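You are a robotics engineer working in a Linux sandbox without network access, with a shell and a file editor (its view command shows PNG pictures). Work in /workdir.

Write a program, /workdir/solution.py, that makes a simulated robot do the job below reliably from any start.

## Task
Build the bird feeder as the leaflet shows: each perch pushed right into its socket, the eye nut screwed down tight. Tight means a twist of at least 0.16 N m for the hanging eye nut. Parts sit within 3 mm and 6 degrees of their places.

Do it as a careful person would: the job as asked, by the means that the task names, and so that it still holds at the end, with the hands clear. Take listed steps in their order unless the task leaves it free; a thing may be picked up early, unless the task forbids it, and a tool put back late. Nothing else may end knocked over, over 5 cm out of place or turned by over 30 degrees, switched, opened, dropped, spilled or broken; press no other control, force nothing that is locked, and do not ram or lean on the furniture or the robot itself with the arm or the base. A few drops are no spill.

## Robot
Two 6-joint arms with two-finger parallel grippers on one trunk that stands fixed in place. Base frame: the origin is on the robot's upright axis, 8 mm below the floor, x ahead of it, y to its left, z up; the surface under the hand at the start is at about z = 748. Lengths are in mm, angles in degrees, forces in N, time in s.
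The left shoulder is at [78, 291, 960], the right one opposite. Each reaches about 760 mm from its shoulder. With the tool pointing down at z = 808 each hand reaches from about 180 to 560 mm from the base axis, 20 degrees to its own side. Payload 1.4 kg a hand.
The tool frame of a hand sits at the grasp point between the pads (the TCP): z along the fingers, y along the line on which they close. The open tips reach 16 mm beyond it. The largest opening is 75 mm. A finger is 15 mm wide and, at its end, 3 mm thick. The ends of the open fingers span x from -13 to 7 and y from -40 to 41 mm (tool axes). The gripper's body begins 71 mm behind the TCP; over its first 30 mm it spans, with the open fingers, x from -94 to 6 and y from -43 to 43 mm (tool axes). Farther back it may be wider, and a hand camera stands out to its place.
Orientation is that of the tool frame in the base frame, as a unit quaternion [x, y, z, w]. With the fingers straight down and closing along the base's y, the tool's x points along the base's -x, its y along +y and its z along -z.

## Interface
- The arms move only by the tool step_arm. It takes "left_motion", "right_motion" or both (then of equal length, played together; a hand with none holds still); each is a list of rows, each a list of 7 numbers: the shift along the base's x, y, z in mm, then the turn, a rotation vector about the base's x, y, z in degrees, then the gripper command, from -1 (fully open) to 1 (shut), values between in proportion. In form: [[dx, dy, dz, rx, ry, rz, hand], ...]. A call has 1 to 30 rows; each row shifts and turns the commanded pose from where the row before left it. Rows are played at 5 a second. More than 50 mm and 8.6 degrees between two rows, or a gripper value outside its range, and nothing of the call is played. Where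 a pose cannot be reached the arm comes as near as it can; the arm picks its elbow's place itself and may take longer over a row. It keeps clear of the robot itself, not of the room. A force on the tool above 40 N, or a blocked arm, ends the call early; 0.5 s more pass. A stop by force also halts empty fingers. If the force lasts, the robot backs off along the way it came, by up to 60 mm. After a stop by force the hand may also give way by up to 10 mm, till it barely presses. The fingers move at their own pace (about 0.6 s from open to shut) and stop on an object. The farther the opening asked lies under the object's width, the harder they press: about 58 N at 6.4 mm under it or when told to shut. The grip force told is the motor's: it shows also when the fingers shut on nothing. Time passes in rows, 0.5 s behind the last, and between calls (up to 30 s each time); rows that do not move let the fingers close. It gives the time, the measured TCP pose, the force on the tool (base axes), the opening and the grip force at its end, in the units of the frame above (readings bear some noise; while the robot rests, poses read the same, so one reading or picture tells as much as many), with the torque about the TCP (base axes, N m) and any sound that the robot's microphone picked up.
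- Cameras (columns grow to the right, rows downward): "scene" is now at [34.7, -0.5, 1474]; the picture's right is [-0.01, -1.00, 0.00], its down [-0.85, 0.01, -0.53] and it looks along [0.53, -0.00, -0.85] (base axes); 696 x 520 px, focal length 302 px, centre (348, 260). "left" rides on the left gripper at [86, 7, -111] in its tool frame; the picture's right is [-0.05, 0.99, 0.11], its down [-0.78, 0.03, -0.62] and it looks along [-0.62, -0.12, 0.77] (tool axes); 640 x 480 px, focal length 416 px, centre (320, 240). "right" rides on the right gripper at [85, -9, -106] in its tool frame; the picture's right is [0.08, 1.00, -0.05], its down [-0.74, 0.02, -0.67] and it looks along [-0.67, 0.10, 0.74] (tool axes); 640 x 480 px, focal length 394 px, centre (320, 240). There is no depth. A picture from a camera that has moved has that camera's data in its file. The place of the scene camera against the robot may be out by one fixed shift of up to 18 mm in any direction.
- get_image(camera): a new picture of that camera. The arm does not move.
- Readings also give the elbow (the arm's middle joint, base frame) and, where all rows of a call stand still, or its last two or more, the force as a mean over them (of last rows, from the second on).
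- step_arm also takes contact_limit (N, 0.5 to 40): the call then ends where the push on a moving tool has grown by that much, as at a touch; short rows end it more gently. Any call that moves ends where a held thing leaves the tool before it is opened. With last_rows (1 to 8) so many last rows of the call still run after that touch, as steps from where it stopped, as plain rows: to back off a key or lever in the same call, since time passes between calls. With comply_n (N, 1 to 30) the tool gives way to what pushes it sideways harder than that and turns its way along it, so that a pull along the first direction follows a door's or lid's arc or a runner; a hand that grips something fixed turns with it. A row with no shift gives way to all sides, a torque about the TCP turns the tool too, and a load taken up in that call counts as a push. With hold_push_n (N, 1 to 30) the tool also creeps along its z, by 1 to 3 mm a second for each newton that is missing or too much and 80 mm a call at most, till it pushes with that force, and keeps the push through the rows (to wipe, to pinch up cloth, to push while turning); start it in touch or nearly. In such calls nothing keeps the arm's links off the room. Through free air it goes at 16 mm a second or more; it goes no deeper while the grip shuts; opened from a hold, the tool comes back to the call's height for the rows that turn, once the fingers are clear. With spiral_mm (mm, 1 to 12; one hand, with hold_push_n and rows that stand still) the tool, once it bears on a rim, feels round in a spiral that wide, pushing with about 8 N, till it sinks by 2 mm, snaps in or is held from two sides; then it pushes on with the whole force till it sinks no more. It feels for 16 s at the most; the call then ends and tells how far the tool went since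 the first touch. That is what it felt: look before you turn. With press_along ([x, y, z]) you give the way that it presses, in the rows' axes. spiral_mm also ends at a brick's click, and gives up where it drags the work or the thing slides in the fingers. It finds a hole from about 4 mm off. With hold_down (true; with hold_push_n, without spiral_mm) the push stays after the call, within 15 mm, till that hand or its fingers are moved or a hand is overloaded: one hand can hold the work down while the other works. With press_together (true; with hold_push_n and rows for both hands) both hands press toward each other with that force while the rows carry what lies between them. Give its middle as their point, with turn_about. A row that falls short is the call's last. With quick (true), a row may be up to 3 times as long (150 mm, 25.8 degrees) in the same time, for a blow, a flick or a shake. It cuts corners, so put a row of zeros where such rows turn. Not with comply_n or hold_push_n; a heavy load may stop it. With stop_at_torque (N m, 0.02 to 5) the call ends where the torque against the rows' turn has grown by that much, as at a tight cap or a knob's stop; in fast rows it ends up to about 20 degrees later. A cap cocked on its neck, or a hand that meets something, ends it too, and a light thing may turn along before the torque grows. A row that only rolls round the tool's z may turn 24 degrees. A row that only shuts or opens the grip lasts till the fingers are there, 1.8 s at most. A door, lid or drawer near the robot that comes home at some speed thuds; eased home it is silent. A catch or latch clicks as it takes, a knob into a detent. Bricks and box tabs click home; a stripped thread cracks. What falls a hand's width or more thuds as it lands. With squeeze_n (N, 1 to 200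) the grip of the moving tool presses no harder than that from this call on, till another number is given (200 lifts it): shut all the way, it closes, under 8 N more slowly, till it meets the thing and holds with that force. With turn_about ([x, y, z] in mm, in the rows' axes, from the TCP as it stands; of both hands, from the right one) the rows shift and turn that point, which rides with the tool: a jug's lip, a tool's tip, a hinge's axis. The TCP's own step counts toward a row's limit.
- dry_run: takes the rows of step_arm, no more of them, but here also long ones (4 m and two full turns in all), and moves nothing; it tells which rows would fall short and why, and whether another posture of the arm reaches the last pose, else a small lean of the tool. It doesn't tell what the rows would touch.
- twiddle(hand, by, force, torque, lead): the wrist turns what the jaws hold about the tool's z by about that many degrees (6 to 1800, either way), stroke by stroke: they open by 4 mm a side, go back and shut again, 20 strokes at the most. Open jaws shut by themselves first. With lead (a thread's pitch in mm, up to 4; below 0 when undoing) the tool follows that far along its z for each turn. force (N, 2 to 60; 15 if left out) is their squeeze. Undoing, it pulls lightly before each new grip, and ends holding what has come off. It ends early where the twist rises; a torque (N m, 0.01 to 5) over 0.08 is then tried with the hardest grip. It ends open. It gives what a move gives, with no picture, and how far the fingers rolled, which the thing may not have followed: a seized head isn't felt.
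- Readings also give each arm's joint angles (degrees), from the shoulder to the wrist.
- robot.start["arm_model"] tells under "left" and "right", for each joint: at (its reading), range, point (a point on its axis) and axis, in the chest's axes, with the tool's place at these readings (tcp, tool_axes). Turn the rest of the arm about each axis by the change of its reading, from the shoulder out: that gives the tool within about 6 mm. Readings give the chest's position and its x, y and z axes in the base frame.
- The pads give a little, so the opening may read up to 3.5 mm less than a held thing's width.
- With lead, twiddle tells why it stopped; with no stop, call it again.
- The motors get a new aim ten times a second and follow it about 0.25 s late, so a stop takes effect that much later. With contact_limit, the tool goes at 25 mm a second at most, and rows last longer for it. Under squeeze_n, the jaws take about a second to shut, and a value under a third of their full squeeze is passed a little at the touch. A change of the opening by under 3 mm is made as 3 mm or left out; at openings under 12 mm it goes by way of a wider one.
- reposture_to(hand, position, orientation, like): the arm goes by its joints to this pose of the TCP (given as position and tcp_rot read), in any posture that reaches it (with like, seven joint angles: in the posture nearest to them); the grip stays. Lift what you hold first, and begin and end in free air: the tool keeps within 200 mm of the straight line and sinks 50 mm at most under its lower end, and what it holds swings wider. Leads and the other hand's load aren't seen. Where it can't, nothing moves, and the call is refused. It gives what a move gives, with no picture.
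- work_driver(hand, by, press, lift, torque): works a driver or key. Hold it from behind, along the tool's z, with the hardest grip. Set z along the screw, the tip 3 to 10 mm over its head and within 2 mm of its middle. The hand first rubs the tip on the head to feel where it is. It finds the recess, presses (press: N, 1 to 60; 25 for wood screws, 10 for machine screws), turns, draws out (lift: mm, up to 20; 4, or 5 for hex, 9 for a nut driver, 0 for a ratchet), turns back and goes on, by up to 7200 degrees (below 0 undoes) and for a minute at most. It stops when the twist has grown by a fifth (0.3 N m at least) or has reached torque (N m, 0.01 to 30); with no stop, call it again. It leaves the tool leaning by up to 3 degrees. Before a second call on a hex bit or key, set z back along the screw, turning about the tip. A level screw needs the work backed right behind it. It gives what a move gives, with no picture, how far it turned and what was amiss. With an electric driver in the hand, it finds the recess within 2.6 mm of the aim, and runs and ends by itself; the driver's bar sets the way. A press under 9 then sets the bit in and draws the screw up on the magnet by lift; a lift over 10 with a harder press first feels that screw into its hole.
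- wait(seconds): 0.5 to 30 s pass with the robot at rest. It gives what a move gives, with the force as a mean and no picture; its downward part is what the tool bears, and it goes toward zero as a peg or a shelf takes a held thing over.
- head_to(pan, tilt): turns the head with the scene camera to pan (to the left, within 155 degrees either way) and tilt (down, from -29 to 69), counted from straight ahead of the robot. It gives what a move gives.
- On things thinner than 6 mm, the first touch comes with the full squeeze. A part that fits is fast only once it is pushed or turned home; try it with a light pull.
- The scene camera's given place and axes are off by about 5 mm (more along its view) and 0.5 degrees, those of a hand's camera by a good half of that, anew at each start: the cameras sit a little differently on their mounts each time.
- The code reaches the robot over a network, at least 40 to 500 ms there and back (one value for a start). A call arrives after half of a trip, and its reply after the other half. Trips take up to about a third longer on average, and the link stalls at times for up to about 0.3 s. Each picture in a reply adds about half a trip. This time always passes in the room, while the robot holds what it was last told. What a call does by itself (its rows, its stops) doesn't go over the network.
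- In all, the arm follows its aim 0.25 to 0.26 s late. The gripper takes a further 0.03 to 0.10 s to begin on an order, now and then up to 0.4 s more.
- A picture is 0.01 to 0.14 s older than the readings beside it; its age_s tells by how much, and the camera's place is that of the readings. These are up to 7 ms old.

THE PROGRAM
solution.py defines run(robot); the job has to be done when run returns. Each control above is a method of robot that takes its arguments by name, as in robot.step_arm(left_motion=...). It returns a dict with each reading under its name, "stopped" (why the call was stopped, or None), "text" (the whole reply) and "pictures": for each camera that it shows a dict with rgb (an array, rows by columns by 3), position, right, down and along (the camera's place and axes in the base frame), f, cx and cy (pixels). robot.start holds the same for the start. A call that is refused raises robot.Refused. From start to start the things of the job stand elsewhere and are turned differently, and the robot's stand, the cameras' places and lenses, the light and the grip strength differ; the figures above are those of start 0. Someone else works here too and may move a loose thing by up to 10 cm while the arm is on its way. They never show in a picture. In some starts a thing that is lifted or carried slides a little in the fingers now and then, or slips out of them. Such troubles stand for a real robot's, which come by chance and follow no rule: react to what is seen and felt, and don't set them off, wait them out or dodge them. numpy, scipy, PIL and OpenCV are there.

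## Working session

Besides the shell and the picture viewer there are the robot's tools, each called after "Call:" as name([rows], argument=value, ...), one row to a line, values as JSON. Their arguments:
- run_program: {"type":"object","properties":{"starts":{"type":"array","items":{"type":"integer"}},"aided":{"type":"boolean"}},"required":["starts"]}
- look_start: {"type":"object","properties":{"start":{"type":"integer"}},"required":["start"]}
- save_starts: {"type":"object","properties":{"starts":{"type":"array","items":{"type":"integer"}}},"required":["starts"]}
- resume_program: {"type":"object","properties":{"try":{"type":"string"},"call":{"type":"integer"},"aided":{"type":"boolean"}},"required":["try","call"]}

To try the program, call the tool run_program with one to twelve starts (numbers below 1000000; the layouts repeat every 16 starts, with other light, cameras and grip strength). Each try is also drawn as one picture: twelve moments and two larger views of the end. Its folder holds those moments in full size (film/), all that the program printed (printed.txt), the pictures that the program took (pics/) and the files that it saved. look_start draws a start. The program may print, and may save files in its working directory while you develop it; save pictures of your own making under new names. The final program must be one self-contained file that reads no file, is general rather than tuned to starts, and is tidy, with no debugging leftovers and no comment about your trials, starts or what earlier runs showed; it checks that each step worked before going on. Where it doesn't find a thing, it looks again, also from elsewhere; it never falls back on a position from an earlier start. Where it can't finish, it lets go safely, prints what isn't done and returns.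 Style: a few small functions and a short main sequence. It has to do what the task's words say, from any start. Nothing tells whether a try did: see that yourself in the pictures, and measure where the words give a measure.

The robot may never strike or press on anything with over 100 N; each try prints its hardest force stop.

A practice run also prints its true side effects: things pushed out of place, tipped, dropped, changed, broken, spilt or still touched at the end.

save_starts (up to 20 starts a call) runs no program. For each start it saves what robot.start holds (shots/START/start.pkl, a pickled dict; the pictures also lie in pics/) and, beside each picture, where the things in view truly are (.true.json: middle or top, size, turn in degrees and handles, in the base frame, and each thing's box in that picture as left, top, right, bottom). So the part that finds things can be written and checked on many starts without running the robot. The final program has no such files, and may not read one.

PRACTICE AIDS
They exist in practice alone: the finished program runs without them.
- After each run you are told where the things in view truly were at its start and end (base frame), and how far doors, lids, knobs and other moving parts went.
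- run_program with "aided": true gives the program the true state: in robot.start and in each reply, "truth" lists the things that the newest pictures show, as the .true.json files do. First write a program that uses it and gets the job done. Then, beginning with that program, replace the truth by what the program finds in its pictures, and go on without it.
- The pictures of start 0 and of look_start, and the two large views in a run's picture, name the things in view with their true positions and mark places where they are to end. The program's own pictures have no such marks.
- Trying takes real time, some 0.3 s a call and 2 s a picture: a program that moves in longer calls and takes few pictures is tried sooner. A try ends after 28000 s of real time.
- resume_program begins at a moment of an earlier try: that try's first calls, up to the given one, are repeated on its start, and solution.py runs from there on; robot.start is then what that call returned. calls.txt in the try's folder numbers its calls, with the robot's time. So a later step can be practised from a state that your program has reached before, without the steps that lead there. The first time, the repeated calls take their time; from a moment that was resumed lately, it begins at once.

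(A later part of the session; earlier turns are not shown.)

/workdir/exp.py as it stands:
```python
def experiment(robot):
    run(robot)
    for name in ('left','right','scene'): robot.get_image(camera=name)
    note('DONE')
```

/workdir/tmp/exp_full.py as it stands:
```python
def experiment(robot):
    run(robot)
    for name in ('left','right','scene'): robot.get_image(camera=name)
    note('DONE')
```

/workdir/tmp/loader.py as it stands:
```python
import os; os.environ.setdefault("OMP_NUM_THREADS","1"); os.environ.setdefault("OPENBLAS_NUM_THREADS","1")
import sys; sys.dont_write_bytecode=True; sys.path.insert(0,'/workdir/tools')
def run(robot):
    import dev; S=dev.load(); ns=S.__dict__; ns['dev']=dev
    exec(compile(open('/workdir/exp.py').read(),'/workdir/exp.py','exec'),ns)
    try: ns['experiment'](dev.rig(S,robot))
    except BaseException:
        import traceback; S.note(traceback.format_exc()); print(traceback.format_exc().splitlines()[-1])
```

Call:
run_program(starts=[112,113,114,115,116,117,118,119,120,121,122,123])

```text
start 112: the program ran to its end; ended at 1589 s after 716 calls; force stops 0; side effects: none; picture: runs/043_start112/film.png
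truly, at the start (base frame, mm): feeder base middle [489.0, 36.0, 872.0], turned -95.0 degrees; seed cone middle [506.0, 286.0, 766.0], turned -88.0 degrees; port ring middle [655.0, 134.0, 777.0], turned 169.0 degrees; wooden perch middle [252.0, -49.0, 765.0], turned 51.0 degrees; wooden perch middle [282.0, -73.0, 765.0], turned 56.0 degrees; seed tube middle [401.0, 169.0, 773.0], turned -105.0 degrees; port ring middle [740.0, 234.0, 777.0], turned 173.0 degrees; wooden perch middle [311.0, -97.0, 765.0], turned 56.0 degrees; wooden perch middle [341.0, -120.0, 765.0], turned -129.0 degrees; seed tube middle [605.0, 254.0, 773.0], turned -61.0 degrees; tube lid middle [260.0, -267.0, 760.0], turned -158.0 degrees; rain roof middle [444.0, -171.0, 766.0], turned -118.0 degrees; hanging eye nut middle [365.0, -301.0, 756.0], turned 71.0 degrees; perch rest middle [297.0, -85.0, 756.0], turned -129.0 degrees
truly, at the end (base frame, mm): feeder base middle [497.0, 38.0, 872.0], turned -104.0 degrees; port ring middle [497.0, 38.0, 782.0], turned 73.0 degrees; wooden perch middle [515.0, 99.0, 768.0], turned 73.0 degrees; wooden perch middle [479.0, -23.0, 768.0], turned 74.0 degrees; seed tube middle [496.0, 39.0, 829.0], turned -155.0 degrees; port ring middle [496.0, 39.0, 876.0], turned 71.0 degrees; wooden perch middle [516.0, 99.0, 862.0], turned 72.0 degrees; wooden perch middle [475.0, -21.0, 862.0], turned -110.0 degrees; seed tube middle [496.0, 38.0, 923.0], turned -109.0 degrees; tube lid middle [497.0, 38.0, 953.0], turned -85.0 degrees; rain roof middle [497.0, 37.0, 965.0], turned -113.0 degrees; hanging eye nut middle [497.0, 38.0, 1005.0], turned -54.0 degrees
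The feeder is built.

start 113: the program ran to its end; ended at 1842 s after 906 calls; force stops 0; side effects: none; picture: runs/043_start113/film.png
truly, at the start (base frame, mm): feeder base middle [434.0, 95.0, 861.0], turned -92.0 degrees; seed cone middle [541.0, 338.0, 759.0], turned 156.0 degrees; port ring middle [755.0, 127.0, 770.0], turned 33.0 degrees; wooden perch middle [308.0, -173.0, 758.0], turned 52.0 degrees; wooden perch middle [338.0, -197.0, 758.0], turned -128.0 degrees; seed tube middle [554.0, -6.0, 767.0], turned -105.0 degrees; port ring middle [677.0, 252.0, 770.0], turned 76.0 degrees; wooden perch middle [368.0, -220.0, 758.0], turned -128.0 degrees; wooden perch middle [398.0, -244.0, 758.0], turned -128.0 degrees; seed tube middle [661.0, 48.0, 767.0], turned 75.0 degrees; tube lid middle [248.0, -391.0, 754.0], turned -1.0 degrees; rain roof middle [537.0, -166.0, 760.0], turned -12.0 degrees; hanging eye nut middle [493.0, -286.0, 750.0], turned 129.0 degrees; perch rest middle [353.0, -208.0, 750.0], turned -128.0 degrees
truly, at the end (base frame, mm): feeder base middle [432.0, 93.0, 861.0], turned -94.0 degrees; port ring middle [432.0, 93.0, 775.0], turned 96.0 degrees; wooden perch middle [425.0, 154.0, 761.0], turned 97.0 degrees; wooden perch middle [424.0, 154.0, 851.0], turned -83.0 degrees; seed tube middle [432.0, 93.0, 820.0], turned -67.0 degrees; port ring middle [432.0, 93.0, 865.0], turned 98.0 degrees; wooden perch middle [440.0, 32.0, 851.0], turned -83.0 degrees; wooden perch middle [438.0, 32.0, 761.0], turned -85.0 degrees; seed tube middle [432.0, 93.0, 910.0], turned 42.0 degrees; tube lid middle [432.0, 93.0, 939.0], turned 143.0 degrees; rain roof middle [432.0, 93.0, 950.0], turned 17.0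 degrees; hanging eye nut middle [432.0, 93.0, 988.0], turned 136.0 degrees
The feeder is built.

start 114: the program ran to its end; ended at 635 s after 292 calls; force stops 0; side effects: none; picture: runs/043_start114/film.png
truly, at the start (base frame, mm): feeder base middle [492.0, 113.0, 861.0], turned 3.0 degrees; seed cone middle [430.0, 407.0, 757.0], turned -165.0 degrees; port ring middle [544.0, 505.0, 768.0], turned 66.0 degrees; wooden perch middle [431.0, -48.0, 755.0], turned 104.0 degrees; wooden perch middle [465.0, -30.0, 755.0], turned 99.0 degrees; seed tube middle [367.0, 202.0, 764.0], turned -98.0 degrees; port ring middle [575.0, 369.0, 768.0], turned -57.0 degrees; wooden perch middle [498.0, -12.0, 754.0], turned 88.0 degrees; wooden perch middle [537.0, -19.0, 755.0], turned 99.0 degrees; seed tube middle [563.0, -261.0, 764.0], turned -146.0 degrees; tube lid middle [471.0, 269.0, 751.0], turned 9.0 degrees; rain roof middle [638.0, -26.0, 757.0], turned -87.0 degrees; hanging eye nut middle [574.0, -158.0, 747.0], turned -18.0 degrees; perch rest middle [483.0, -28.0, 747.0], turned -81.0 degrees
truly, at the end (base frame, mm): feeder base middle [491.0, 113.0, 861.0], turned 3.0 degrees; seed cone middle [567.0, 240.0, 757.0], turned 76.0 degrees; port ring middle [544.0, 505.0, 768.0], turned 66.0 degrees; wooden perch middle [431.0, -48.0, 755.0], turned 104.0 degrees; wooden perch middle [465.0, -30.0, 755.0], turned 99.0 degrees; seed tube middle [367.0, 202.0, 764.0], turned -98.0 degrees; port ring middle [575.0, 369.0, 768.0], turned -57.0 degrees; wooden perch middle [498.0, -12.0, 754.0], turned 88.0 degrees; wooden perch middle [537.0, -19.0, 755.0], turned 99.0 degrees; seed tube middle [563.0, -261.0, 764.0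], turned -146.0 degrees; tube lid middle [471.0, 269.0, 751.0], turned 9.0 degrees; rain roof middle [638.0, -26.0, 757.0], turned -87.0 degrees; hanging eye nut middle [574.0, -158.0, 747.0], turned -18.0 degrees
Gave up at cone: a move ended early (out of reach). Not done: cone, lower ring, first perch, second perch, lower tube, upper ring, third perch, fourth perch, lining up the perches, upper tube, lid, roof, eye nut, tightening the nut, finding the perches again, checking perch 1, checking perch 2, checking perch 3, checking perch 4

start 115: the program ran to its end; ended at 1405 s after 703 calls; force stops 0; side effects: none; picture: runs/043_start115/film.png
truly, at the start (base frame, mm): feeder base middle [528.0, 56.0, 877.0], turned 102.0 degrees; seed cone middle [348.0, 401.0, 766.0], turned 148.0 degrees; port ring middle [538.0, 329.0, 778.0], turned 7.0 degrees; wooden perch middle [415.0, -125.0, 763.0], turned -93.0 degrees; wooden perch middle [452.0, -127.0, 763.0], turned 87.0 degrees; seed tube middle [483.0, 235.0, 774.0], turned 26.0 degrees; port ring middle [490.0, 419.0, 778.0], turned 49.0 degrees; wooden perch middle [489.0, -129.0, 763.0], turned -93.0 degrees; wooden perch middle [527.0, -131.0, 763.0], turned -91.0 degrees; seed tube middle [445.0, 526.0, 774.0], turned -17.0 degrees; tube lid middle [607.0, -241.0, 760.0], turned -165.0 degrees; rain roof middle [435.0, -279.0, 767.0], turned 172.0 degrees; hanging eye nut middle [601.0, -124.0, 756.0], turned -21.0 degrees; perch rest middle [471.0, -128.0, 755.0], turned -93.0 degrees
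truly, at the end (base frame, mm): feeder base middle [531.0, 55.0, 877.0], turned 101.0 degrees; port ring middle [530.0, 55.0, 783.0], turned -80.0 degrees; wooden perch middle [518.0, 121.0, 768.0], turned -79.0 degrees; wooden perch middle [521.0, 121.0, 866.0], turned 97.0 degrees; seed tube middle [529.0, 56.0, 832.0], turned 8.0 degrees; port ring middle [530.0, 55.0, 882.0], turned -82.0 degrees; wooden perch middle [540.0, -11.0, 866.0], turned -81.0 degrees; wooden perch middle [541.0, -11.0, 768.0], turned -81.0 degrees; seed tube middle [530.0, 55.0, 931.0], turned -137.0 degrees; tube lid middle [530.0, 55.0, 962.0], turned -156.0 degrees; rain roof middle [530.0, 56.0, 974.0], turned -96.0 degrees; hanging eye nut middle [531.0, 55.0, 1016.0], turned -64.0 degrees
The feeder is built.

start 116: the program ran to its end; ended at 1374 s after 689 calls; force stops 0; side effects: none; picture: runs/043_start116/film.png
truly, at the start (base frame, mm): feeder base middle [366.0, 108.0, 860.0], turned 155.0 degrees; seed cone middle [289.0, 362.0, 759.0], turned -154.0 degrees; port ring middle [401.0, 233.0, 770.0], turned 10.0 degrees; wooden perch middle [289.0, -93.0, 758.0], turned -91.0 degrees; wooden perch middle [327.0, -93.0, 758.0], turned 90.0 degrees; seed tube middle [410.0, 338.0, 766.0], turned -41.0 degrees; port ring middle [543.0, 164.0, 770.0], turned -8.0 degrees; wooden perch middle [366.0, -93.0, 758.0], turned 90.0 degrees; wooden perch middle [405.0, -93.0, 758.0], turned -90.0 degrees; seed tube middle [378.0, 466.0, 766.0], turned -98.0 degrees; tube lid middle [334.0, -221.0, 753.0], turned -171.0 degrees; rain roof middle [551.0, -13.0, 759.0], turned 153.0 degrees; hanging eye nut middle [498.0, -200.0, 749.0], turned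 50.0 degrees; perch rest middle [347.0, -93.0, 750.0], turned -90.0 degrees
truly, at the end (base frame, mm): feeder base middle [365.0, 110.0, 860.0], turned 149.0 degrees; port ring middle [365.0, 111.0, 774.0], turned -48.0 degrees; wooden perch middle [324.0, 157.0, 851.0], turned -49.0 degrees; wooden perch middle [405.0, 66.0, 851.0], turned 132.0 degrees; seed tube middle [364.0, 111.0, 819.0], turned -79.0 degrees; port ring middle [364.0, 111.0, 865.0], turned -48.0 degrees; wooden perch middle [323.0, 156.0, 760.0], turned 133.0 degrees; wooden perch middle [406.0, 65.0, 760.0], turned -47.0 degrees; seed tube middle [365.0, 111.0, 910.0], turned 113.0 degrees; tube lid middle [364.0, 111.0, 938.0], turned 134.0 degrees; rain roof middle [364.0, 110.0, 950.0], turned -110.0 degrees; hanging eye nut middle [365.0, 110.0, 988.0], turned 35.0 degrees
The feeder is built.

start 117: the program ran to its end; ended at 1552 s after 754 calls; force stops 0; side effects: none; picture: runs/043_start117/film.png
truly, at the start (base frame, mm): feeder base middle [456.0, -102.0, 863.0], turned 160.0 degrees; seed cone middle [420.0, 133.0, 754.0], turned -34.0 degrees; port ring middle [641.0, 149.0, 766.0], turned -70.0 degrees; wooden perch middle [374.0, -235.0, 753.0], turned 83.0 degrees; wooden perch middle [408.0, -240.0, 753.0], turned -101.0 degrees; seed tube middle [577.0, 6.0, 762.0], turned 85.0 degrees; port ring middle [702.0, -70.0, 766.0], turned 54.0 degrees; wooden perch middle [442.0, -244.0, 753.0], turned 83.0 degrees; wooden perch middle [476.0, -249.0, 753.0], turned 86.0 degrees; seed tube middle [454.0, 275.0, 762.0], turned -53.0 degrees; tube lid middle [640.0, -408.0, 748.0], turned -140.0 degrees; rain roof middle [621.0, -209.0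, 755.0], turned -7.0 degrees; hanging eye nut middle [508.0, -394.0, 744.0], turned -52.0 degrees; perch rest middle [425.0, -242.0, 744.0], turned -97.0 degrees
truly, at the end (base frame, mm): feeder base middle [454.0, -102.0, 863.0], turned 158.0 degrees; port ring middle [454.0, -100.0, 868.0], turned -66.0 degrees; wooden perch middle [428.0, -40.0, 756.0], turned 114.0 degrees; wooden perch middle [480.0, -162.0, 756.0], turned -66.0 degrees; seed tube middle [454.0, -101.0, 820.0], turned 134.0 degrees; port ring middle [454.0, -101.0, 771.0], turned 113.0 degrees; wooden perch middle [480.0, -160.0, 853.0], turned 113.0 degrees; wooden perch middle [427.0, -40.0, 853.0], turned -65.0 degrees; seed tube middle [454.0, -101.0, 917.0], turned -56.0 degrees; tube lid middle [454.0, -101.0, 947.0], turned -89.0 degrees; rain roof middle [454.0, -101.0, 960.0], turned -29.0 degrees; hanging eye nut middle [454.0, -102.0, 1001.0], turned 86.0 degrees
The feeder is built.

start 118: the program ran to its end; ended at 1703 s after 746 calls; force stops 0; side effects: none; picture: runs/043_start118/film.png
truly, at the start (base frame, mm): feeder base middle [468.0, 106.0, 863.0], turned -20.0 degrees; seed cone middle [470.0, 240.0, 761.0], turned 110.0 degrees; port ring middle [495.0, 347.0, 772.0], turned -8.0 degrees; wooden perch middle [367.0, -160.0, 760.0], turned 83.0 degrees; wooden perch middle [406.0, -157.0, 760.0], turned 83.0 degrees; seed tube middle [372.0, 282.0, 768.0], turned 53.0 degrees; port ring middle [569.0, 298.0, 772.0], turned -104.0 degrees; wooden perch middle [442.0, -161.0, 760.0], turned -97.0 degrees; wooden perch middle [478.0, -165.0, 760.0], turned -97.0 degrees; seed tube middle [388.0, 447.0, 768.0], turned 16.0 degrees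; tube lid middle [481.0, -275.0, 756.0], turned -40.0 degrees; rain roof middle [588.0, -110.0, 761.0], turned -44.0 degrees; hanging eye nut middle [706.0, -214.0, 752.0], turned -15.0 degrees; perch rest middle [424.0, -159.0, 752.0], turned -97.0 degrees
truly, at the end (base frame, mm): feeder base middle [467.0, 108.0, 863.0], turned -23.0 degrees; port ring middle [467.0, 108.0, 867.0], turned -87.0 degrees; wooden perch middle [465.0, 169.0, 763.0], turned 93.0 degrees; wooden perch middle [469.0, 46.0, 853.0], turned 92.0 degrees; seed tube middle [467.0, 108.0, 822.0], turned 7.0 degrees; port ring middle [467.0, 108.0, 777.0], turned -88.0 degrees; wooden perch middle [463.0, 169.0, 853.0], turned -86.0 degrees; wooden perch middle [468.0, 46.0, 763.0], turned -90.0 degrees; seed tube middle [468.0, 108.0, 912.0], turned -20.0 degrees; tube lid middle [467.0, 108.0, 941.0], turned 49.0 degrees; rain roof middle [468.0, 108.0, 953.0], turned -64.0 degrees; hanging eye nut middle [467.0, 108.0, 991.0], turned 125.0 degrees
The feeder is built.

start 119: the program ran to its end; ended at 1426 s after 709 calls; force stops 0; side effects: none; picture: runs/043_start119/film.png
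truly, at the start (base frame, mm): feeder base middle [504.0, -155.0, 858.0], turned -117.0 degrees; seed cone middle [341.0, -185.0, 756.0], turned -103.0 degrees; port ring middle [480.0, 238.0, 768.0], turned -62.0 degrees; wooden perch middle [336.0, -286.0, 756.0], turned 77.0 degrees; wooden perch middle [369.0, -294.0, 756.0], turned 77.0 degrees; seed tube middle [692.0, -189.0, 764.0], turned 159.0 degrees; port ring middle [686.0, 80.0, 768.0], turned 63.0 degrees; wooden perch middle [402.0, -301.0, 756.0], turned 74.0 degrees; wooden perch middle [435.0, -309.0, 756.0], turned 77.0 degrees; seed tube middle [487.0, 59.0, 764.0], turned 119.0 degrees; tube lid middle [536.0, -495.0, 751.0], turned 65.0 degrees; rain roof middle [583.0, -313.0, 757.0], turned 179.0 degrees; hanging eye nut middle [380.0, -392.0, 747.0], turned 102.0 degrees; perch rest middle [385.0, -298.0, 748.0], turned -103.0 degrees
truly, at the end (base frame, mm): feeder base middle [510.0, -153.0, 858.0], turned -137.0 degrees; port ring middle [508.0, -153.0, 862.0], turned -131.0 degrees; wooden perch middle [551.0, -108.0, 758.0], turned 47.0 degrees; wooden perch middle [548.0, -106.0, 848.0], turned 51.0 degrees; seed tube middle [509.0, -153.0, 817.0], turned 161.0 degrees; port ring middle [509.0, -153.0, 772.0], turned 48.0 degrees; wooden perch middle [468.0, -200.0, 848.0], turned 49.0 degrees; wooden perch middle [468.0, -199.0, 758.0], turned 49.0 degrees; seed tube middle [509.0, -154.0, 907.0], turned 95.0 degrees; tube lid middle [510.0, -154.0, 936.0], turned 55.0 degrees; rain roof middle [509.0, -153.0, 948.0], turned 140.0 degrees; hanging eye nut middle [510.0, -153.0, 986.0], turned 34.0 degrees
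The feeder is built.

start 120: the program ran to its end; ended at 2290 s after 1064 calls; force stops 0; side effects: none; picture: runs/043_start120/film.png
truly, at the start (base frame, mm): feeder base middle [534.0, -105.0, 878.0], turned -14.0 degrees; seed cone middle [387.0, 74.0, 767.0], turned -107.0 degrees; port ring middle [477.0, 95.0, 779.0], turned -38.0 degrees; wooden perch middle [327.0, -226.0, 765.0], turned 76.0 degrees; wooden perch middle [360.0, -235.0, 765.0], turned 76.0 degrees; seed tube middle [725.0, 28.0, 775.0], turned 140.0 degrees; port ring middle [523.0, 262.0, 779.0], turned 159.0 degrees; wooden perch middle [393.0, -243.0, 765.0], turned -107.0 degrees; wooden perch middle [426.0, -251.0, 765.0], turned 76.0 degrees; seed tube middle [477.0, 389.0, 775.0], turned -90.0 degrees; tube lid middle [321.0, -405.0, 761.0], turned -110.0 degrees; rain roof middle [562.0, -343.0, 767.0], turned -88.0 degrees; hanging eye nut middle [432.0, -337.0, 757.0], turned 95.0 degrees; perch rest middle [376.0, -239.0, 756.0], turned -104.0 degrees
truly, at the end (base frame, mm): feeder base middle [533.0, -105.0, 878.0], turned -14.0 degrees; port ring middle [533.0, -106.0, 784.0], turned -88.0 degrees; wooden perch middle [530.0, -39.0, 769.0], turned 92.0 degrees; wooden perch middle [534.0, -174.0, 868.0], turned -88.0 degrees; seed tube middle [532.0, -106.0, 833.0], turned 121.0 degrees; port ring middle [532.0, -107.0, 883.0], turned 91.0 degrees; wooden perch middle [729.0, -151.0, 753.0], turned -63.0 degrees; wooden perch middle [535.0, -173.0, 769.0], turned 92.0 degrees; seed tube middle [477.0, 389.0, 775.0], turned -90.0 degrees; tube lid middle [321.0, -405.0, 761.0], turned -110.0 degrees; rain roof middle [562.0, -343.0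, 767.0], turned -88.0 degrees; hanging eye nut middle [432.0, -337.0, 757.0], turned 95.0 degrees
Gave up at fourth perch: there is no way to shift the perch. Not done: fourth perch, lining up the perches, upper tube, lid, roof, eye nut, tightening the nut, finding the perches again, checking perch 1, checking perch 2, checking perch 3, checking perch 4

start 121: the program ran to its end; ended at 3046 s after 1359 calls; force stops 0; side effects: none; picture: runs/043_start121/film.png
truly, at the start (base frame, mm): feeder base middle [607.0, -66.0, 869.0], turned 177.0 degrees; seed cone middle [458.0, 197.0, 764.0], turned 119.0 degrees; port ring middle [586.0, 106.0, 776.0], turned 92.0 degrees; wooden perch middle [357.0, -230.0, 762.0], turned -94.0 degrees; wooden perch middle [394.0, -232.0, 762.0], turned -94.0 degrees; seed tube middle [425.0, 69.0, 772.0], turned 18.0 degrees; port ring middle [651.0, 257.0, 776.0], turned -111.0 degrees; wooden perch middle [431.0, -235.0, 762.0], turned -91.0 degrees; wooden perch middle [469.0, -237.0, 762.0], turned -94.0 degrees; seed tube middle [493.0, 344.0, 772.0], turned 63.0 degrees; tube lid middle [439.0, -128.0, 759.0], turned 166.0 degrees; rain roof middle [583.0, -257.0, 765.0], turned -98.0 degrees; hanging eye nut middle [461.0, -368.0, 755.0], turned -15.0 degrees; perch rest middle [413.0, -233.0, 754.0], turned -94.0 degrees
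truly, at the end (base frame, mm): feeder base middle [609.0, -41.0, 869.0], turned 148.0 degrees; port ring middle [608.0, -39.0, 873.0], turned 60.0 degrees; wooden perch middle [639.0, 15.0, 766.0], turned -119.0 degrees; wooden perch middle [639.0, 16.0, 859.0], turned -120.0 degrees; seed tube middle [608.0, -40.0, 827.0], turned 18.0 degrees; port ring middle [608.0, -40.0, 781.0], turned -119.0 degrees; wooden perch middle [576.0, -94.0, 859.0], turned 60.0 degrees; wooden perch middle [578.0, -96.0, 766.0], turned -118.0 degrees; seed tube middle [608.0, -40.0, 920.0], turned -102.0 degrees; tube lid middle [608.0, -40.0, 949.0], turned -165.0 degrees; rain roof middle [608.0, -40.0, 961.0], turned -129.0 degrees; hanging eye nut middle [609.0, -41.0, 1001.0], turned 130.0 degrees
The feeder is built.

start 122: the program ran to its end; ended at 1562 s after 760 calls; force stops 0; side effects: none; picture: runs/043_start122/film.png
truly, at the start (base frame, mm): feeder base middle [495.0, 115.0, 867.0], turned 114.0 degrees; seed cone middle [356.0, 462.0, 766.0], turned -29.0 degrees; port ring middle [686.0, 51.0, 777.0], turned 51.0 degrees; wooden perch middle [403.0, -45.0, 764.0], turned -73.0 degrees; wooden perch middle [437.0, -36.0, 764.0], turned 105.0 degrees; seed tube middle [612.0, 316.0, 773.0], turned -169.0 degrees; port ring middle [429.0, 323.0, 777.0], turned 169.0 degrees; wooden perch middle [471.0, -27.0, 764.0], turned -71.0 degrees; wooden perch middle [504.0, -18.0, 764.0], turned 105.0 degrees; seed tube middle [486.0, 415.0, 773.0], turned -74.0 degrees; tube lid middle [414.0, -273.0, 761.0], turned 38.0 degrees; rain roof middle [691.0, -199.0, 766.0], turned -82.0 degrees; hanging eye nut middle [684.0, -336.0, 757.0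], turned -176.0 degrees; perch rest middle [454.0, -31.0, 756.0], turned -75.0 degrees
truly, at the end (base frame, mm): feeder base middle [490.0, 123.0, 867.0], turned 104.0 degrees; port ring middle [490.0, 123.0, 782.0], turned 69.0 degrees; wooden perch middle [468.0, 66.0, 858.0], turned -112.0 degrees; wooden perch middle [512.0, 179.0, 858.0], turned 69.0 degrees; seed tube middle [490.0, 123.0, 827.0], turned 178.0 degrees; port ring middle [490.0, 122.0, 871.0], turned 69.0 degrees; wooden perch middle [512.0, 180.0, 768.0], turned -111.0 degrees; wooden perch middle [469.0, 66.0, 768.0], turned 69.0 degrees; seed tube middle [491.0, 123.0, 916.0], turned 167.0 degrees; tube lid middle [491.0, 123.0, 945.0], turned 67.0 degrees; rain roof middle [491.0, 122.0, 956.0], turned -51.0 degrees; hanging eye nut middle [490.0, 123.0, 995.0], turned 113.0 degrees
The feeder is built.

start 123: the program ran to its end; ended at 1816 s after 842 calls; force stops 0; side effects: none; picture: runs/043_start123/film.png
truly, at the start (base frame, mm): feeder base middle [592.0, 35.0, 853.0], turned -116.0 degrees; seed cone middle [345.0, -221.0, 748.0], turned 104.0 degrees; port ring middle [468.0, 162.0, 759.0], turned -27.0 degrees; wooden perch middle [366.0, -126.0, 747.0], turned 101.0 degrees; wooden perch middle [400.0, -120.0, 747.0], turned 101.0 degrees; seed tube middle [401.0, 297.0, 755.0], turned -80.0 degrees; port ring middle [509.0, 245.0, 759.0], turned -24.0 degrees; wooden perch middle [434.0, -113.0, 747.0], turned 101.0 degrees; wooden perch middle [468.0, -106.0, 747.0], turned -79.0 degrees; seed tube middle [439.0, 425.0, 755.0], turned -137.0 degrees; tube lid middle [682.0, 179.0, 743.0], turned -58.0 degrees; rain roof middle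 [605.0, -208.0, 749.0], turned -137.0 degrees; hanging eye nut middle [439.0, -309.0, 739.0], turned -7.0 degrees; perch rest middle [417.0, -116.0, 739.0], turned -79.0 degrees
truly, at the end (base frame, mm): feeder base middle [591.0, 51.0, 853.0], turned 173.0 degrees; port ring middle [591.0, 51.0, 764.0], turned -150.0 degrees; wooden perch middle [646.0, 81.0, 843.0], turned 29.0 degrees; wooden perch middle [535.0, 20.0, 750.0], turned 29.0 degrees; seed tube middle [591.0, 51.0, 811.0], turned -168.0 degrees; port ring middle [590.0, 50.0, 857.0], turned -152.0 degrees; wooden perch middle [534.0, 21.0, 843.0], turned -152.0 degrees; wooden perch middle [646.0, 82.0, 750.0], turned -151.0 degrees; seed tube middle [590.0, 50.0, 904.0], turned 152.0 degrees; tube lid middle [591.0, 50.0, 934.0], turned -159.0 degrees; rain roof middle [590.0, 50.0, 945.0], turned -178.0 degrees; hanging eye nut middle [591.0, 51.0, 985.0], turned -57.0 degrees
Gave up at checking perch 1: the perch cannot be made out. Not done: checking perch 1, checking perch 2, checking perch 3, checking perch 4
```

```bash
cd /workdir && cp solution.py tmp/final_v11.py && ls -a runs/043_start114 runs/043_start114/.link; ls runs/043_start114/pics | wc -l; head -5 runs/043_start114/calls.txt | cut -c1-300; tail -75 runs/043_start114/calls.txt | cut -c1-150
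```

```text
runs/043_start114:
.
..
calls.txt
film
film.png
pics
printed.txt
solution.py
194
1 3.5 s step_arm
2 7.3 s step_arm
3 8.5 s head_to
4 8.6 s get_image
5 17.9 s head_to
218 478.5 s get_image
219 482.2 s step_arm
220 484.4 s step_arm
221 486.1 s step_arm
222 490.3 s step_arm
223 496.2 s step_arm
224 496.2 s get_image
225 496.4 s get_image
226 500.5 s step_arm
227 500.6 s get_image
228 500.7 s get_image
229 504.3 s step_arm
230 505.5 s step_arm
231 506.6 s step_arm
232 506.8 s get_image
233 506.9 s get_image
234 509.3 s step_arm
235 510.2 s reposture_to
236 511.0 s reposture_to
237 512.6 s step_arm
238 515.6 s step_arm
239 520.4 s step_arm
240 526.5 s step_arm
241 527.9 s head_to
242 528.0 s get_image
243 530.1 s head_to
244 530.2 s get_image
245 532.7 s head_to
246 532.8 s get_image
247 535.4 s step_arm
248 536.4 s step_arm
249 542.7 s step_arm
250 542.8 s get_image
251 546.0 s step_arm
252 547.2 s step_arm
253 548.4 s step_arm
254 550.4 s step_arm
255 550.5 s get_image
256 552.3 s step_arm
257 552.4 s get_image
258 558.9 s step_arm
259 559.0 s get_image
260 562.9 s step_arm
261 565.1 s step_arm
262 566.8 s step_arm
263 571.2 s step_arm
264 577.1 s step_arm
265 577.2 s get_image
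266 577.3 s get_image
267 581.2 s step_arm
268 581.3 s get_image
269 581.5 s get_image
270 585.0 s step_arm
271 585.1 s get_image
272 585.3 s get_image
273 588.8 s step_arm
274 590.1 s step_arm
275 591.1 s step_arm
276 591.2 s get_image
277 591.3 s get_image
278 593.9 s step_arm
279 594.7 s reposture_to
280 595.5 s reposture_to
281 597.2 s step_arm
282 600.6 s step_arm
283 608.4 s step_arm
284 610.0 s step_arm
285 610.1 s get_image
286 615.3 s step_arm
287 616.5 s step_arm
288 617.8 s step_arm
289 619.8 s step_arm
290 619.9 s get_image
291 628.6 s step_arm
292 634.6 s step_armls: cannot access 'runs/043_start114/.link': No such file or directory
```

View /workdir/runs/043_start114/film.png

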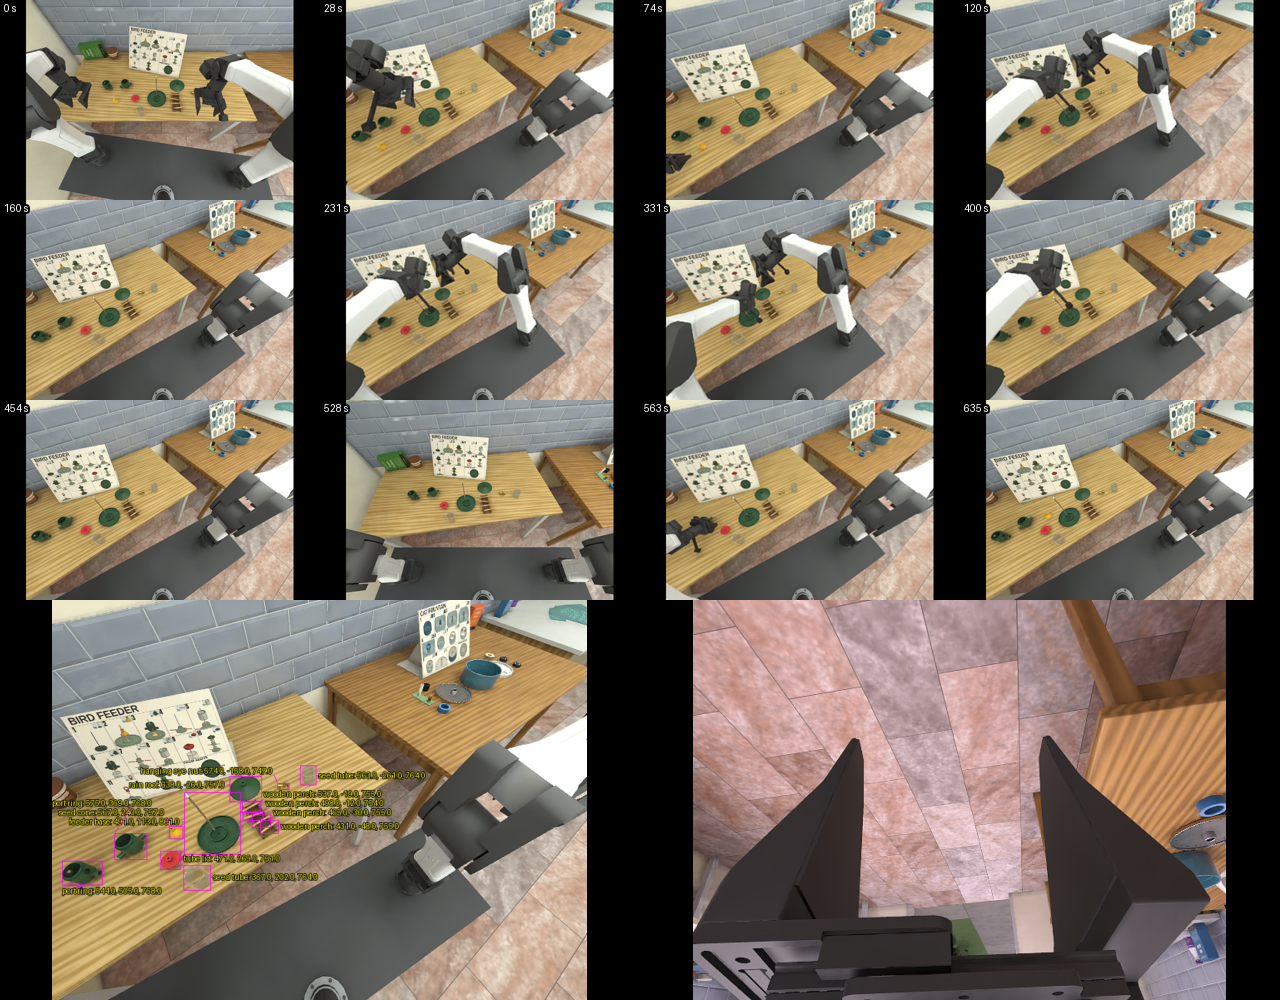

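```bash
cd /workdir && cp tmp/loader.py solution.py && cp tmp/exp_full.py exp.py
```

```text
(no output)
```

Call:
run_program(starts=[114,120,121,123,113], aided=true)

```text
start 114: the program ran to its end; ended at 1016 s after 458 calls; force stops 0; side effects: bf perch3 is still touched; picture: runs/044_start114/film.png
truly, at the start (base frame, mm): feeder base middle [492.0, 113.0, 861.0], turned 3.0 degrees; seed cone middle [430.0, 407.0, 757.0], turned -165.0 degrees; port ring middle [544.0, 505.0, 768.0], turned 66.0 degrees; wooden perch middle [431.0, -48.0, 755.0], turned 104.0 degrees; wooden perch middle [465.0, -30.0, 755.0], turned 99.0 degrees; seed tube middle [367.0, 202.0, 764.0], turned -98.0 degrees; port ring middle [575.0, 369.0, 768.0], turned -57.0 degrees; wooden perch middle [498.0, -12.0, 754.0], turned 88.0 degrees; wooden perch middle [537.0, -19.0, 755.0], turned 99.0 degrees; seed tube middle [563.0, -261.0, 764.0], turned -146.0 degrees; tube lid middle [471.0, 269.0, 751.0], turned 9.0 degrees; rain roof middle [638.0, -26.0, 757.0], turned -87.0 degrees; hanging eye nut middle [574.0, -158.0, 747.0], turned -18.0 degrees; perch rest middle [483.0, -28.0, 747.0], turned -81.0 degrees
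truly, at the end (base frame, mm): feeder base middle [484.0, 109.0, 861.0], turned 5.0 degrees; port ring middle [544.0, 505.0, 768.0], turned 66.0 degrees; wooden perch middle [446.0, -34.0, 753.0], turned 106.0 degrees; wooden perch middle [480.0, -16.0, 755.0], turned 98.0 degrees; seed tube middle [367.0, 202.0, 764.0], turned -98.0 degrees; port ring middle [484.0, 109.0, 773.0], turned -111.0 degrees; wooden perch middle [60.0, -503.0, 1041.0], turned -92.0 degrees; wooden perch middle [551.0, -4.0, 755.0], turned 99.0 degrees; seed tube middle [563.0, -261.0, 764.0], turned -146.0 degrees; tube lid middle [471.0, 269.0, 751.0], turned 9.0 degrees; rain roof middle [638.0, -26.0, 757.0], turned -87.0 degrees; hanging eye nut middle [574.0, -158.0, 747.0], turned -18.0 degrees
Gave up at first perch: a place is out of the right arm's reach. Not done: first perch, second perch, lower tube, upper ring, third perch, fourth perch, lining up the perches, upper tube, lid, roof, eye nut, tightening the nut, finding the perches again, checking perch 1, checking perch 2, checking perch 3, checking perch 4

start 120: the program ran to its end; ended at 1640 s after 755 calls; force stops 0; side effects: none; picture: runs/044_start120/film.png
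truly, at the start (base frame, mm): feeder base middle [534.0, -105.0, 878.0], turned -14.0 degrees; seed cone middle [387.0, 74.0, 767.0], turned -107.0 degrees; port ring middle [477.0, 95.0, 779.0], turned -38.0 degrees; wooden perch middle [327.0, -226.0, 765.0], turned 76.0 degrees; wooden perch middle [360.0, -235.0, 765.0], turned 76.0 degrees; seed tube middle [725.0, 28.0, 775.0], turned 140.0 degrees; port ring middle [523.0, 262.0, 779.0], turned 159.0 degrees; wooden perch middle [393.0, -243.0, 765.0], turned -107.0 degrees; wooden perch middle [426.0, -251.0, 765.0], turned 76.0 degrees; seed tube middle [477.0, 389.0, 775.0], turned -90.0 degrees; tube lid middle [321.0, -405.0, 761.0], turned -110.0 degrees; rain roof middle [562.0, -343.0, 767.0], turned -88.0 degrees; hanging eye nut middle [432.0, -337.0, 757.0], turned 95.0 degrees; perch rest middle [376.0, -239.0, 756.0], turned -104.0 degrees
truly, at the end (base frame, mm): feeder base middle [533.0, -102.0, 878.0], turned -22.0 degrees; port ring middle [532.0, -103.0, 784.0], turned -111.0 degrees; wooden perch middle [555.0, -40.0, 769.0], turned 70.0 degrees; wooden perch middle [510.0, -165.0, 867.0], turned 70.0 degrees; seed tube middle [532.0, -102.0, 833.0], turned -176.0 degrees; port ring middle [532.0, -102.0, 883.0], turned 71.0 degrees; wooden perch middle [554.0, -39.0, 867.0], turned -109.0 degrees; wooden perch middle [508.0, -167.0, 769.0], turned 68.0 degrees; rain roof middle [533.0, -103.0, 976.0], turned -89.0 degrees; hanging eye nut middle [533.0, -102.0, 1018.0], turned -146.0 degrees
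The feeder is built.

start 121: the program ran to its end; ended at 1198 s after 558 calls; force stops 0; side effects: bf ring2 on the floor; picture: runs/044_start121/film.png
truly, at the start (base frame, mm): feeder base middle [607.0, -66.0, 869.0], turned 177.0 degrees; seed cone middle [458.0, 197.0, 764.0], turned 119.0 degrees; port ring middle [586.0, 106.0, 776.0], turned 92.0 degrees; wooden perch middle [357.0, -230.0, 762.0], turned -94.0 degrees; wooden perch middle [394.0, -232.0, 762.0], turned -94.0 degrees; seed tube middle [425.0, 69.0, 772.0], turned 18.0 degrees; port ring middle [651.0, 257.0, 776.0], turned -111.0 degrees; wooden perch middle [431.0, -235.0, 762.0], turned -91.0 degrees; wooden perch middle [469.0, -237.0, 762.0], turned -94.0 degrees; seed tube middle [493.0, 344.0, 772.0], turned 63.0 degrees; tube lid middle [439.0, -128.0, 759.0], turned 166.0 degrees; rain roof middle [583.0, -257.0, 765.0], turned -98.0 degrees; hanging eye nut middle [461.0, -368.0, 755.0], turned -15.0 degrees; perch rest middle [413.0, -233.0, 754.0], turned -94.0 degrees
truly, at the end (base frame, mm): feeder base middle [605.0, -66.0, 869.0], turned 177.0 degrees; port ring middle [605.0, -67.0, 781.0], turned 99.0 degrees; wooden perch middle [595.0, -4.0, 766.0], turned -80.0 degrees; wooden perch middle [394.0, -232.0, 762.0], turned -94.0 degrees; seed tube middle [605.0, -67.0, 827.0], turned -1.0 degrees; wooden perch middle [615.0, -129.0, 766.0], turned -80.0 degrees; wooden perch middle [469.0, -237.0, 762.0], turned -94.0 degrees; seed tube middle [493.0, 344.0, 772.0], turned 63.0 degrees; tube lid middle [439.0, -128.0, 759.0], turned 166.0 degrees; rain roof middle [583.0, -257.0, 765.0], turned -98.0 degrees; hanging eye nut middle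 [461.0, -368.0, 755.0], turned -15.0 degrees
Gave up at upper ring: there is no way to shift the ring. Not done: upper ring, third perch, fourth perch, lining up the perches, upper tube, lid, roof, eye nut, tightening the nut, finding the perches again, checking perch 1, checking perch 2, checking perch 3, checking perch 4

start 123: the program ran to its end; ended at 243 s after 131 calls; force stops 0; side effects: none; picture: runs/044_start123/film.png
truly, at the start (base frame, mm): feeder base middle [592.0, 35.0, 853.0], turned -116.0 degrees; seed cone middle [345.0, -221.0, 748.0], turned 104.0 degrees; port ring middle [468.0, 162.0, 759.0], turned -27.0 degrees; wooden perch middle [366.0, -126.0, 747.0], turned 101.0 degrees; wooden perch middle [400.0, -120.0, 747.0], turned 101.0 degrees; seed tube middle [401.0, 297.0, 755.0], turned -80.0 degrees; port ring middle [509.0, 245.0, 759.0], turned -24.0 degrees; wooden perch middle [434.0, -113.0, 747.0], turned 101.0 degrees; wooden perch middle [468.0, -106.0, 747.0], turned -79.0 degrees; seed tube middle [439.0, 425.0, 755.0], turned -137.0 degrees; tube lid middle [682.0, 179.0, 743.0], turned -58.0 degrees; rain roof middle [605.0, -208.0, 749.0], turned -137.0 degrees; hanging eye nut middle [439.0, -309.0, 739.0], turned -7.0 degrees; perch rest middle [417.0, -116.0, 739.0], turned -79.0 degrees
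truly, at the end (base frame, mm): feeder base middle [597.0, 38.0, 853.0], turned -121.0 degrees; seed cone middle [699.0, 20.0, 743.0], turned 135.0 degrees; port ring middle [468.0, 162.0, 759.0], turned -27.0 degrees; wooden perch middle [366.0, -126.0, 747.0], turned 101.0 degrees; wooden perch middle [400.0, -120.0, 747.0], turned 101.0 degrees; seed tube middle [401.0, 297.0, 755.0], turned -80.0 degrees; port ring middle [509.0, 245.0, 759.0], turned -24.0 degrees; wooden perch middle [434.0, -113.0, 747.0], turned 101.0 degrees; wooden perch middle [468.0, -106.0, 747.0], turned -79.0 degrees; seed tube middle [439.0, 425.0, 755.0], turned -137.0 degrees; tube lid middle [682.0, 179.0, 743.0], turned -58.0 degrees; rain roof middle [605.0, -208.0, 749.0], turned -137.0 degrees; hanging eye nut middle [439.0, -309.0, 739.0], turned -7.0 degrees
Gave up at cone: there is no way to shift the cone. Not done: cone, lower ring, first perch, second perch, lower tube, upper ring, third perch, fourth perch, lining up the perches, upper tube, lid, roof, eye nut, tightening the nut, finding the perches again, checking perch 1, checking perch 2, checking perch 3, checking perch 4

start 113: the program ran to its end; ended at 1486 s after 737 calls; force stops 0; side effects: none; picture: runs/044_start113/film.png
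truly, at the start (base frame, mm): feeder base middle [434.0, 95.0, 861.0], turned -92.0 degrees; seed cone middle [541.0, 338.0, 759.0], turned 156.0 degrees; port ring middle [755.0, 127.0, 770.0], turned 33.0 degrees; wooden perch middle [308.0, -173.0, 758.0], turned 52.0 degrees; wooden perch middle [338.0, -197.0, 758.0], turned -128.0 degrees; seed tube middle [554.0, -6.0, 767.0], turned -105.0 degrees; port ring middle [677.0, 252.0, 770.0], turned 76.0 degrees; wooden perch middle [368.0, -220.0, 758.0], turned -128.0 degrees; wooden perch middle [398.0, -244.0, 758.0], turned -128.0 degrees; seed tube middle [661.0, 48.0, 767.0], turned 75.0 degrees; tube lid middle [248.0, -391.0, 754.0], turned -1.0 degrees; rain roof middle [537.0, -166.0, 760.0], turned -12.0 degrees; hanging eye nut middle [493.0, -286.0, 750.0], turned 129.0 degrees; perch rest middle [353.0, -208.0, 750.0], turned -128.0 degrees
truly, at the end (base frame, mm): feeder base middle [437.0, 94.0, 861.0], turned -92.0 degrees; port ring middle [436.0, 93.0, 865.0], turned 98.0 degrees; wooden perch middle [428.0, 154.0, 761.0], turned 98.0 degrees; wooden perch middle [428.0, 154.0, 851.0], turned -83.0 degrees; seed tube middle [436.0, 94.0, 820.0], turned -59.0 degrees; port ring middle [437.0, 94.0, 775.0], turned 98.0 degrees; wooden perch middle [445.0, 33.0, 851.0], turned -81.0 degrees; wooden perch middle [445.0, 33.0, 761.0], turned -82.0 degrees; rain roof middle [436.0, 94.0, 950.0], turned -27.0 degrees; hanging eye nut middle [437.0, 94.0, 988.0], turned -38.0 degrees
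The feeder is built.
```

```bash
cd /workdir; grep -E "TROUBLE|DRAG|LOST|REFUSED|STOPPED|RELAY|LAG|LINE" runs/044*/notes.txt | cut -c10-200; cat tools/n.sh; cat tools/tr.py
```

```text
start113/notes.txt:[25 t53 w65] LOST nut 0.65 0 [ 462.61 -305.76  753.21]
start113/notes.txt:[30 t62 w81] LINE 100 [0 1 0 0 0 0 0 5 7 7 7 7 5 3 0 0 0 1]
start113/notes.txt:[471 t966 w1576] RELAY nut 12.65 right [ 340.   -110.    758.96] 42.91 44
start114/notes.txt:[30 t66 w86] LINE 70 [0 1 0 0 0 0 0 3 3 0 0 0 0 0 0 0 0 0]
start114/notes.txt:[33 t79 w98] TROUBLE the cone is not where it was
start114/notes.txt:[42 t94 w113] LOST cone 0.5 0 [427.05 352.31 743.1 ]
start114/notes.txt:[76 t180 w205] STOPPED None ['left hand out of reach, approached as far as the arm can: row 9 (row 9: the arm would meet the other arm; short by 6.0 mm and 0.0 degrees)']
start114/notes.txt:[78 t181 w206] TROUBLE a move ended early (out of reach)
start114/notes.txt:[125 t279 w319] STOPPED None ['left hand out of reach, approached as far as the arm can: row 5 (row 5: the arm would meet the other arm; short by 3.0 mm and 0.0 degrees)']
start114/notes.txt:[127 t280 w321] TROUBLE a move ended early (out of reach)
start114/notes.txt:[171 t378 w433] STOPPED None ['left hand out of reach, approached as far as the arm can: row 11 (row 11: the arm would meet the other arm; short by 10.0 mm and 0.0 degrees)
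start114/notes.txt:[173 t380 w435] TROUBLE a move ended early (out of reach)
start114/notes.txt:[388 t902 w1453] LAG [-13.69 -10.56 -11.44  -2.83   2.99  -0.09]
start114/notes.txt:[389 t903 w1455] TROUBLE the right arm is held back
start114/notes.txt:[399 t926 w1487] LOST perch 0.12 0.55 [542.39 -17.07 755.52]
start114/notes.txt:[405 t938 w1504] TROUBLE a place is out of the right arm's reach
start114/notes.txt:[416 t955 w1528] TROUBLE a place is out of the right arm's reach
start114/notes.txt:[427 t972 w1551] TROUBLE a place is out of the right arm's reach
start114/notes.txt:[438 t988 w1573] TROUBLE a place is out of the right arm's reach
start114/notes.txt:[449 t1005 w1597] TROUBLE a place is out of the right arm's reach
start120/notes.txt:[30 t66 w75] LINE 80 [0 0 0 0 0 0 4 3 6 5 3 0 0 0 0 0 1 0]
start120/notes.txt:[189 t405 w526] RELAY tube 16.38 left [650.    10.   748.54] 15.45 10
start120/notes.txt:[492 t1062 w1677] RELAY nut 14.48 right [380.   -70.   763.04] 147.81 62
start120/notes.txt:[624 t1375 w2266] STOPPED stopped in row 18 (right hand): the held thing left the tool; the commanded pose is now the measured one []
start121/notes.txt:[30 t57 w74] LINE 100 [0 0 0 0 0 0 0 0 0 1 4 0 0 0 0 0 0 0]
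start121/notes.txt:[107 t219 w254] RELAY perch 5.31 right [470.     0.   747.21] 25.7 55
start121/notes.txt:[226 t458 w603] TROUBLE the tube is not where it was
start121/notes.txt:[257 t533 w682] LAG [-10.79  -3.68 -21.06  -1.42   3.68  -0.41]
start121/notes.txt:[258 t534 w684] TROUBLE the right arm is held back
start121/notes.txt:[309 t639 w831] RELAY ring 37.04 left [490.    80.   742.43] 99.71 9
start121/notes.txt:[337 t711 w898] STOPPED stopped in row 4 (right hand): the held thing left the tool; the commanded pose is now the measured one []
start121/notes.txt:[339 t713 w899] TROUBLE a move ended early (stopped in row 4 (right hand): the held thing left the tool; the commanded pose is now the measured one)
start121/notes.txt:[354 t753 w945] RELAY ring 12.67 left [450.    60.   771.19] 18.04 107
start121/notes.txt:[359 t771 w962] TROUBLE the ring is not where it was
start121/notes.txt:[370 t792 w990] RELAY ring 9.54 left [500.   140.   771.26] 14.36 87
start121/notes.txt:[375 t811 w1007] LAG [ -5.55   2.56 -17.3    0.63   1.66   0.2 ]
start121/notes.txt:[376 t811 w1008] TROUBLE the left arm is held back
start121/notes.txt:[381 t821 w1021] LOST ring 0.0 0 [545.82  92.41 770.55]
start121/notes.txt:[389 t843 w1061] LOST roof -0.0 0 [ 585.16 -249.43  742.68]
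start121/notes.txt:[389 t843 w1061] LOST lid 0.0 0 [ 440.94 -119.36  742.66]
start121/notes.txt:[389 t843 w1061] LOST perch 0.28 0 [ 395.39 -222.93  758.56]
start121/notes.txt:[393 t855 w1081] LOST tube -0.01 0.55 [497.84 353.8  742.79]
start121/notes.txt:[459 t1008 w1273] TROUBLE there is no way to shift the ring
start121/notes.txt:[466 t1018 w1285] LOST ring 0.4 0.58 [785.45 -95.68 771.91]
start121/notes.txt:[542 t1178 w1484] TROUBLE there is no way to shift the ring
start121/notes.txt:[553 t1196 w1503] TROUBLE there is no way to shift the ring
start123/notes.txt:[30 t58 w65] LINE 110 [0 0 0 0 0 0 0 1 0 1 0 3 1 0 0 0 0 0]
start123/notes.txt:[68 t148 w170] TROUBLE the cone is not on the rod
start123/notes.txt:[82 t186 w203] TROUBLE there is no way to shift the cone
start123/notes.txt:[93 t201 w218] TROUBLE there is no way to shift the cone
start123/notes.txt:[104 t214 w229] TROUBLE there is no way to shift the cone
start123/notes.txt:[115 t228 w241] TROUBLE there is no way to shift the cone
start123/notes.txt:[126 t241 w252] TROUBLE there is no way to shift the cone
#!/bin/bash
# n.sh run start from to [width] [exclude]: notes between two call numbers
awk -v a=$3 -v b=$4 '/^\[[0-9]+ t/{n=substr($1,2)+0; if(n>=a&&n<=b){$2="";$3="";print}}' /workdir/runs/$1_start$2/notes.txt | tr -s ' ' | grep -vE "${6:-zzzz}" | cut -c2-${5:-140}
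"""tr.py run_start [from to]: truth changes per call"""
import sys; sys.path.insert(0,'/workdir/tools'); from jj import *
def truth(r):
    th=r.get('truth'); return (th['things'] if isinstance(th,dict) else th) or []
if __name__=='__main__':
    lo,hi=map(int,sys.argv[2:4]); seen=set()
    for n,c,k,r in log('/workdir/runs/'+sys.argv[1]):
        now={(t['name'].split()[-1],*map(int,t['centre']),int(t['yaw']),int(t['tilt'])) for t in truth(r)}
        if lo<=n<=hi and now-seen: print(n,*sorted(now-seen))
        seen|=now
```

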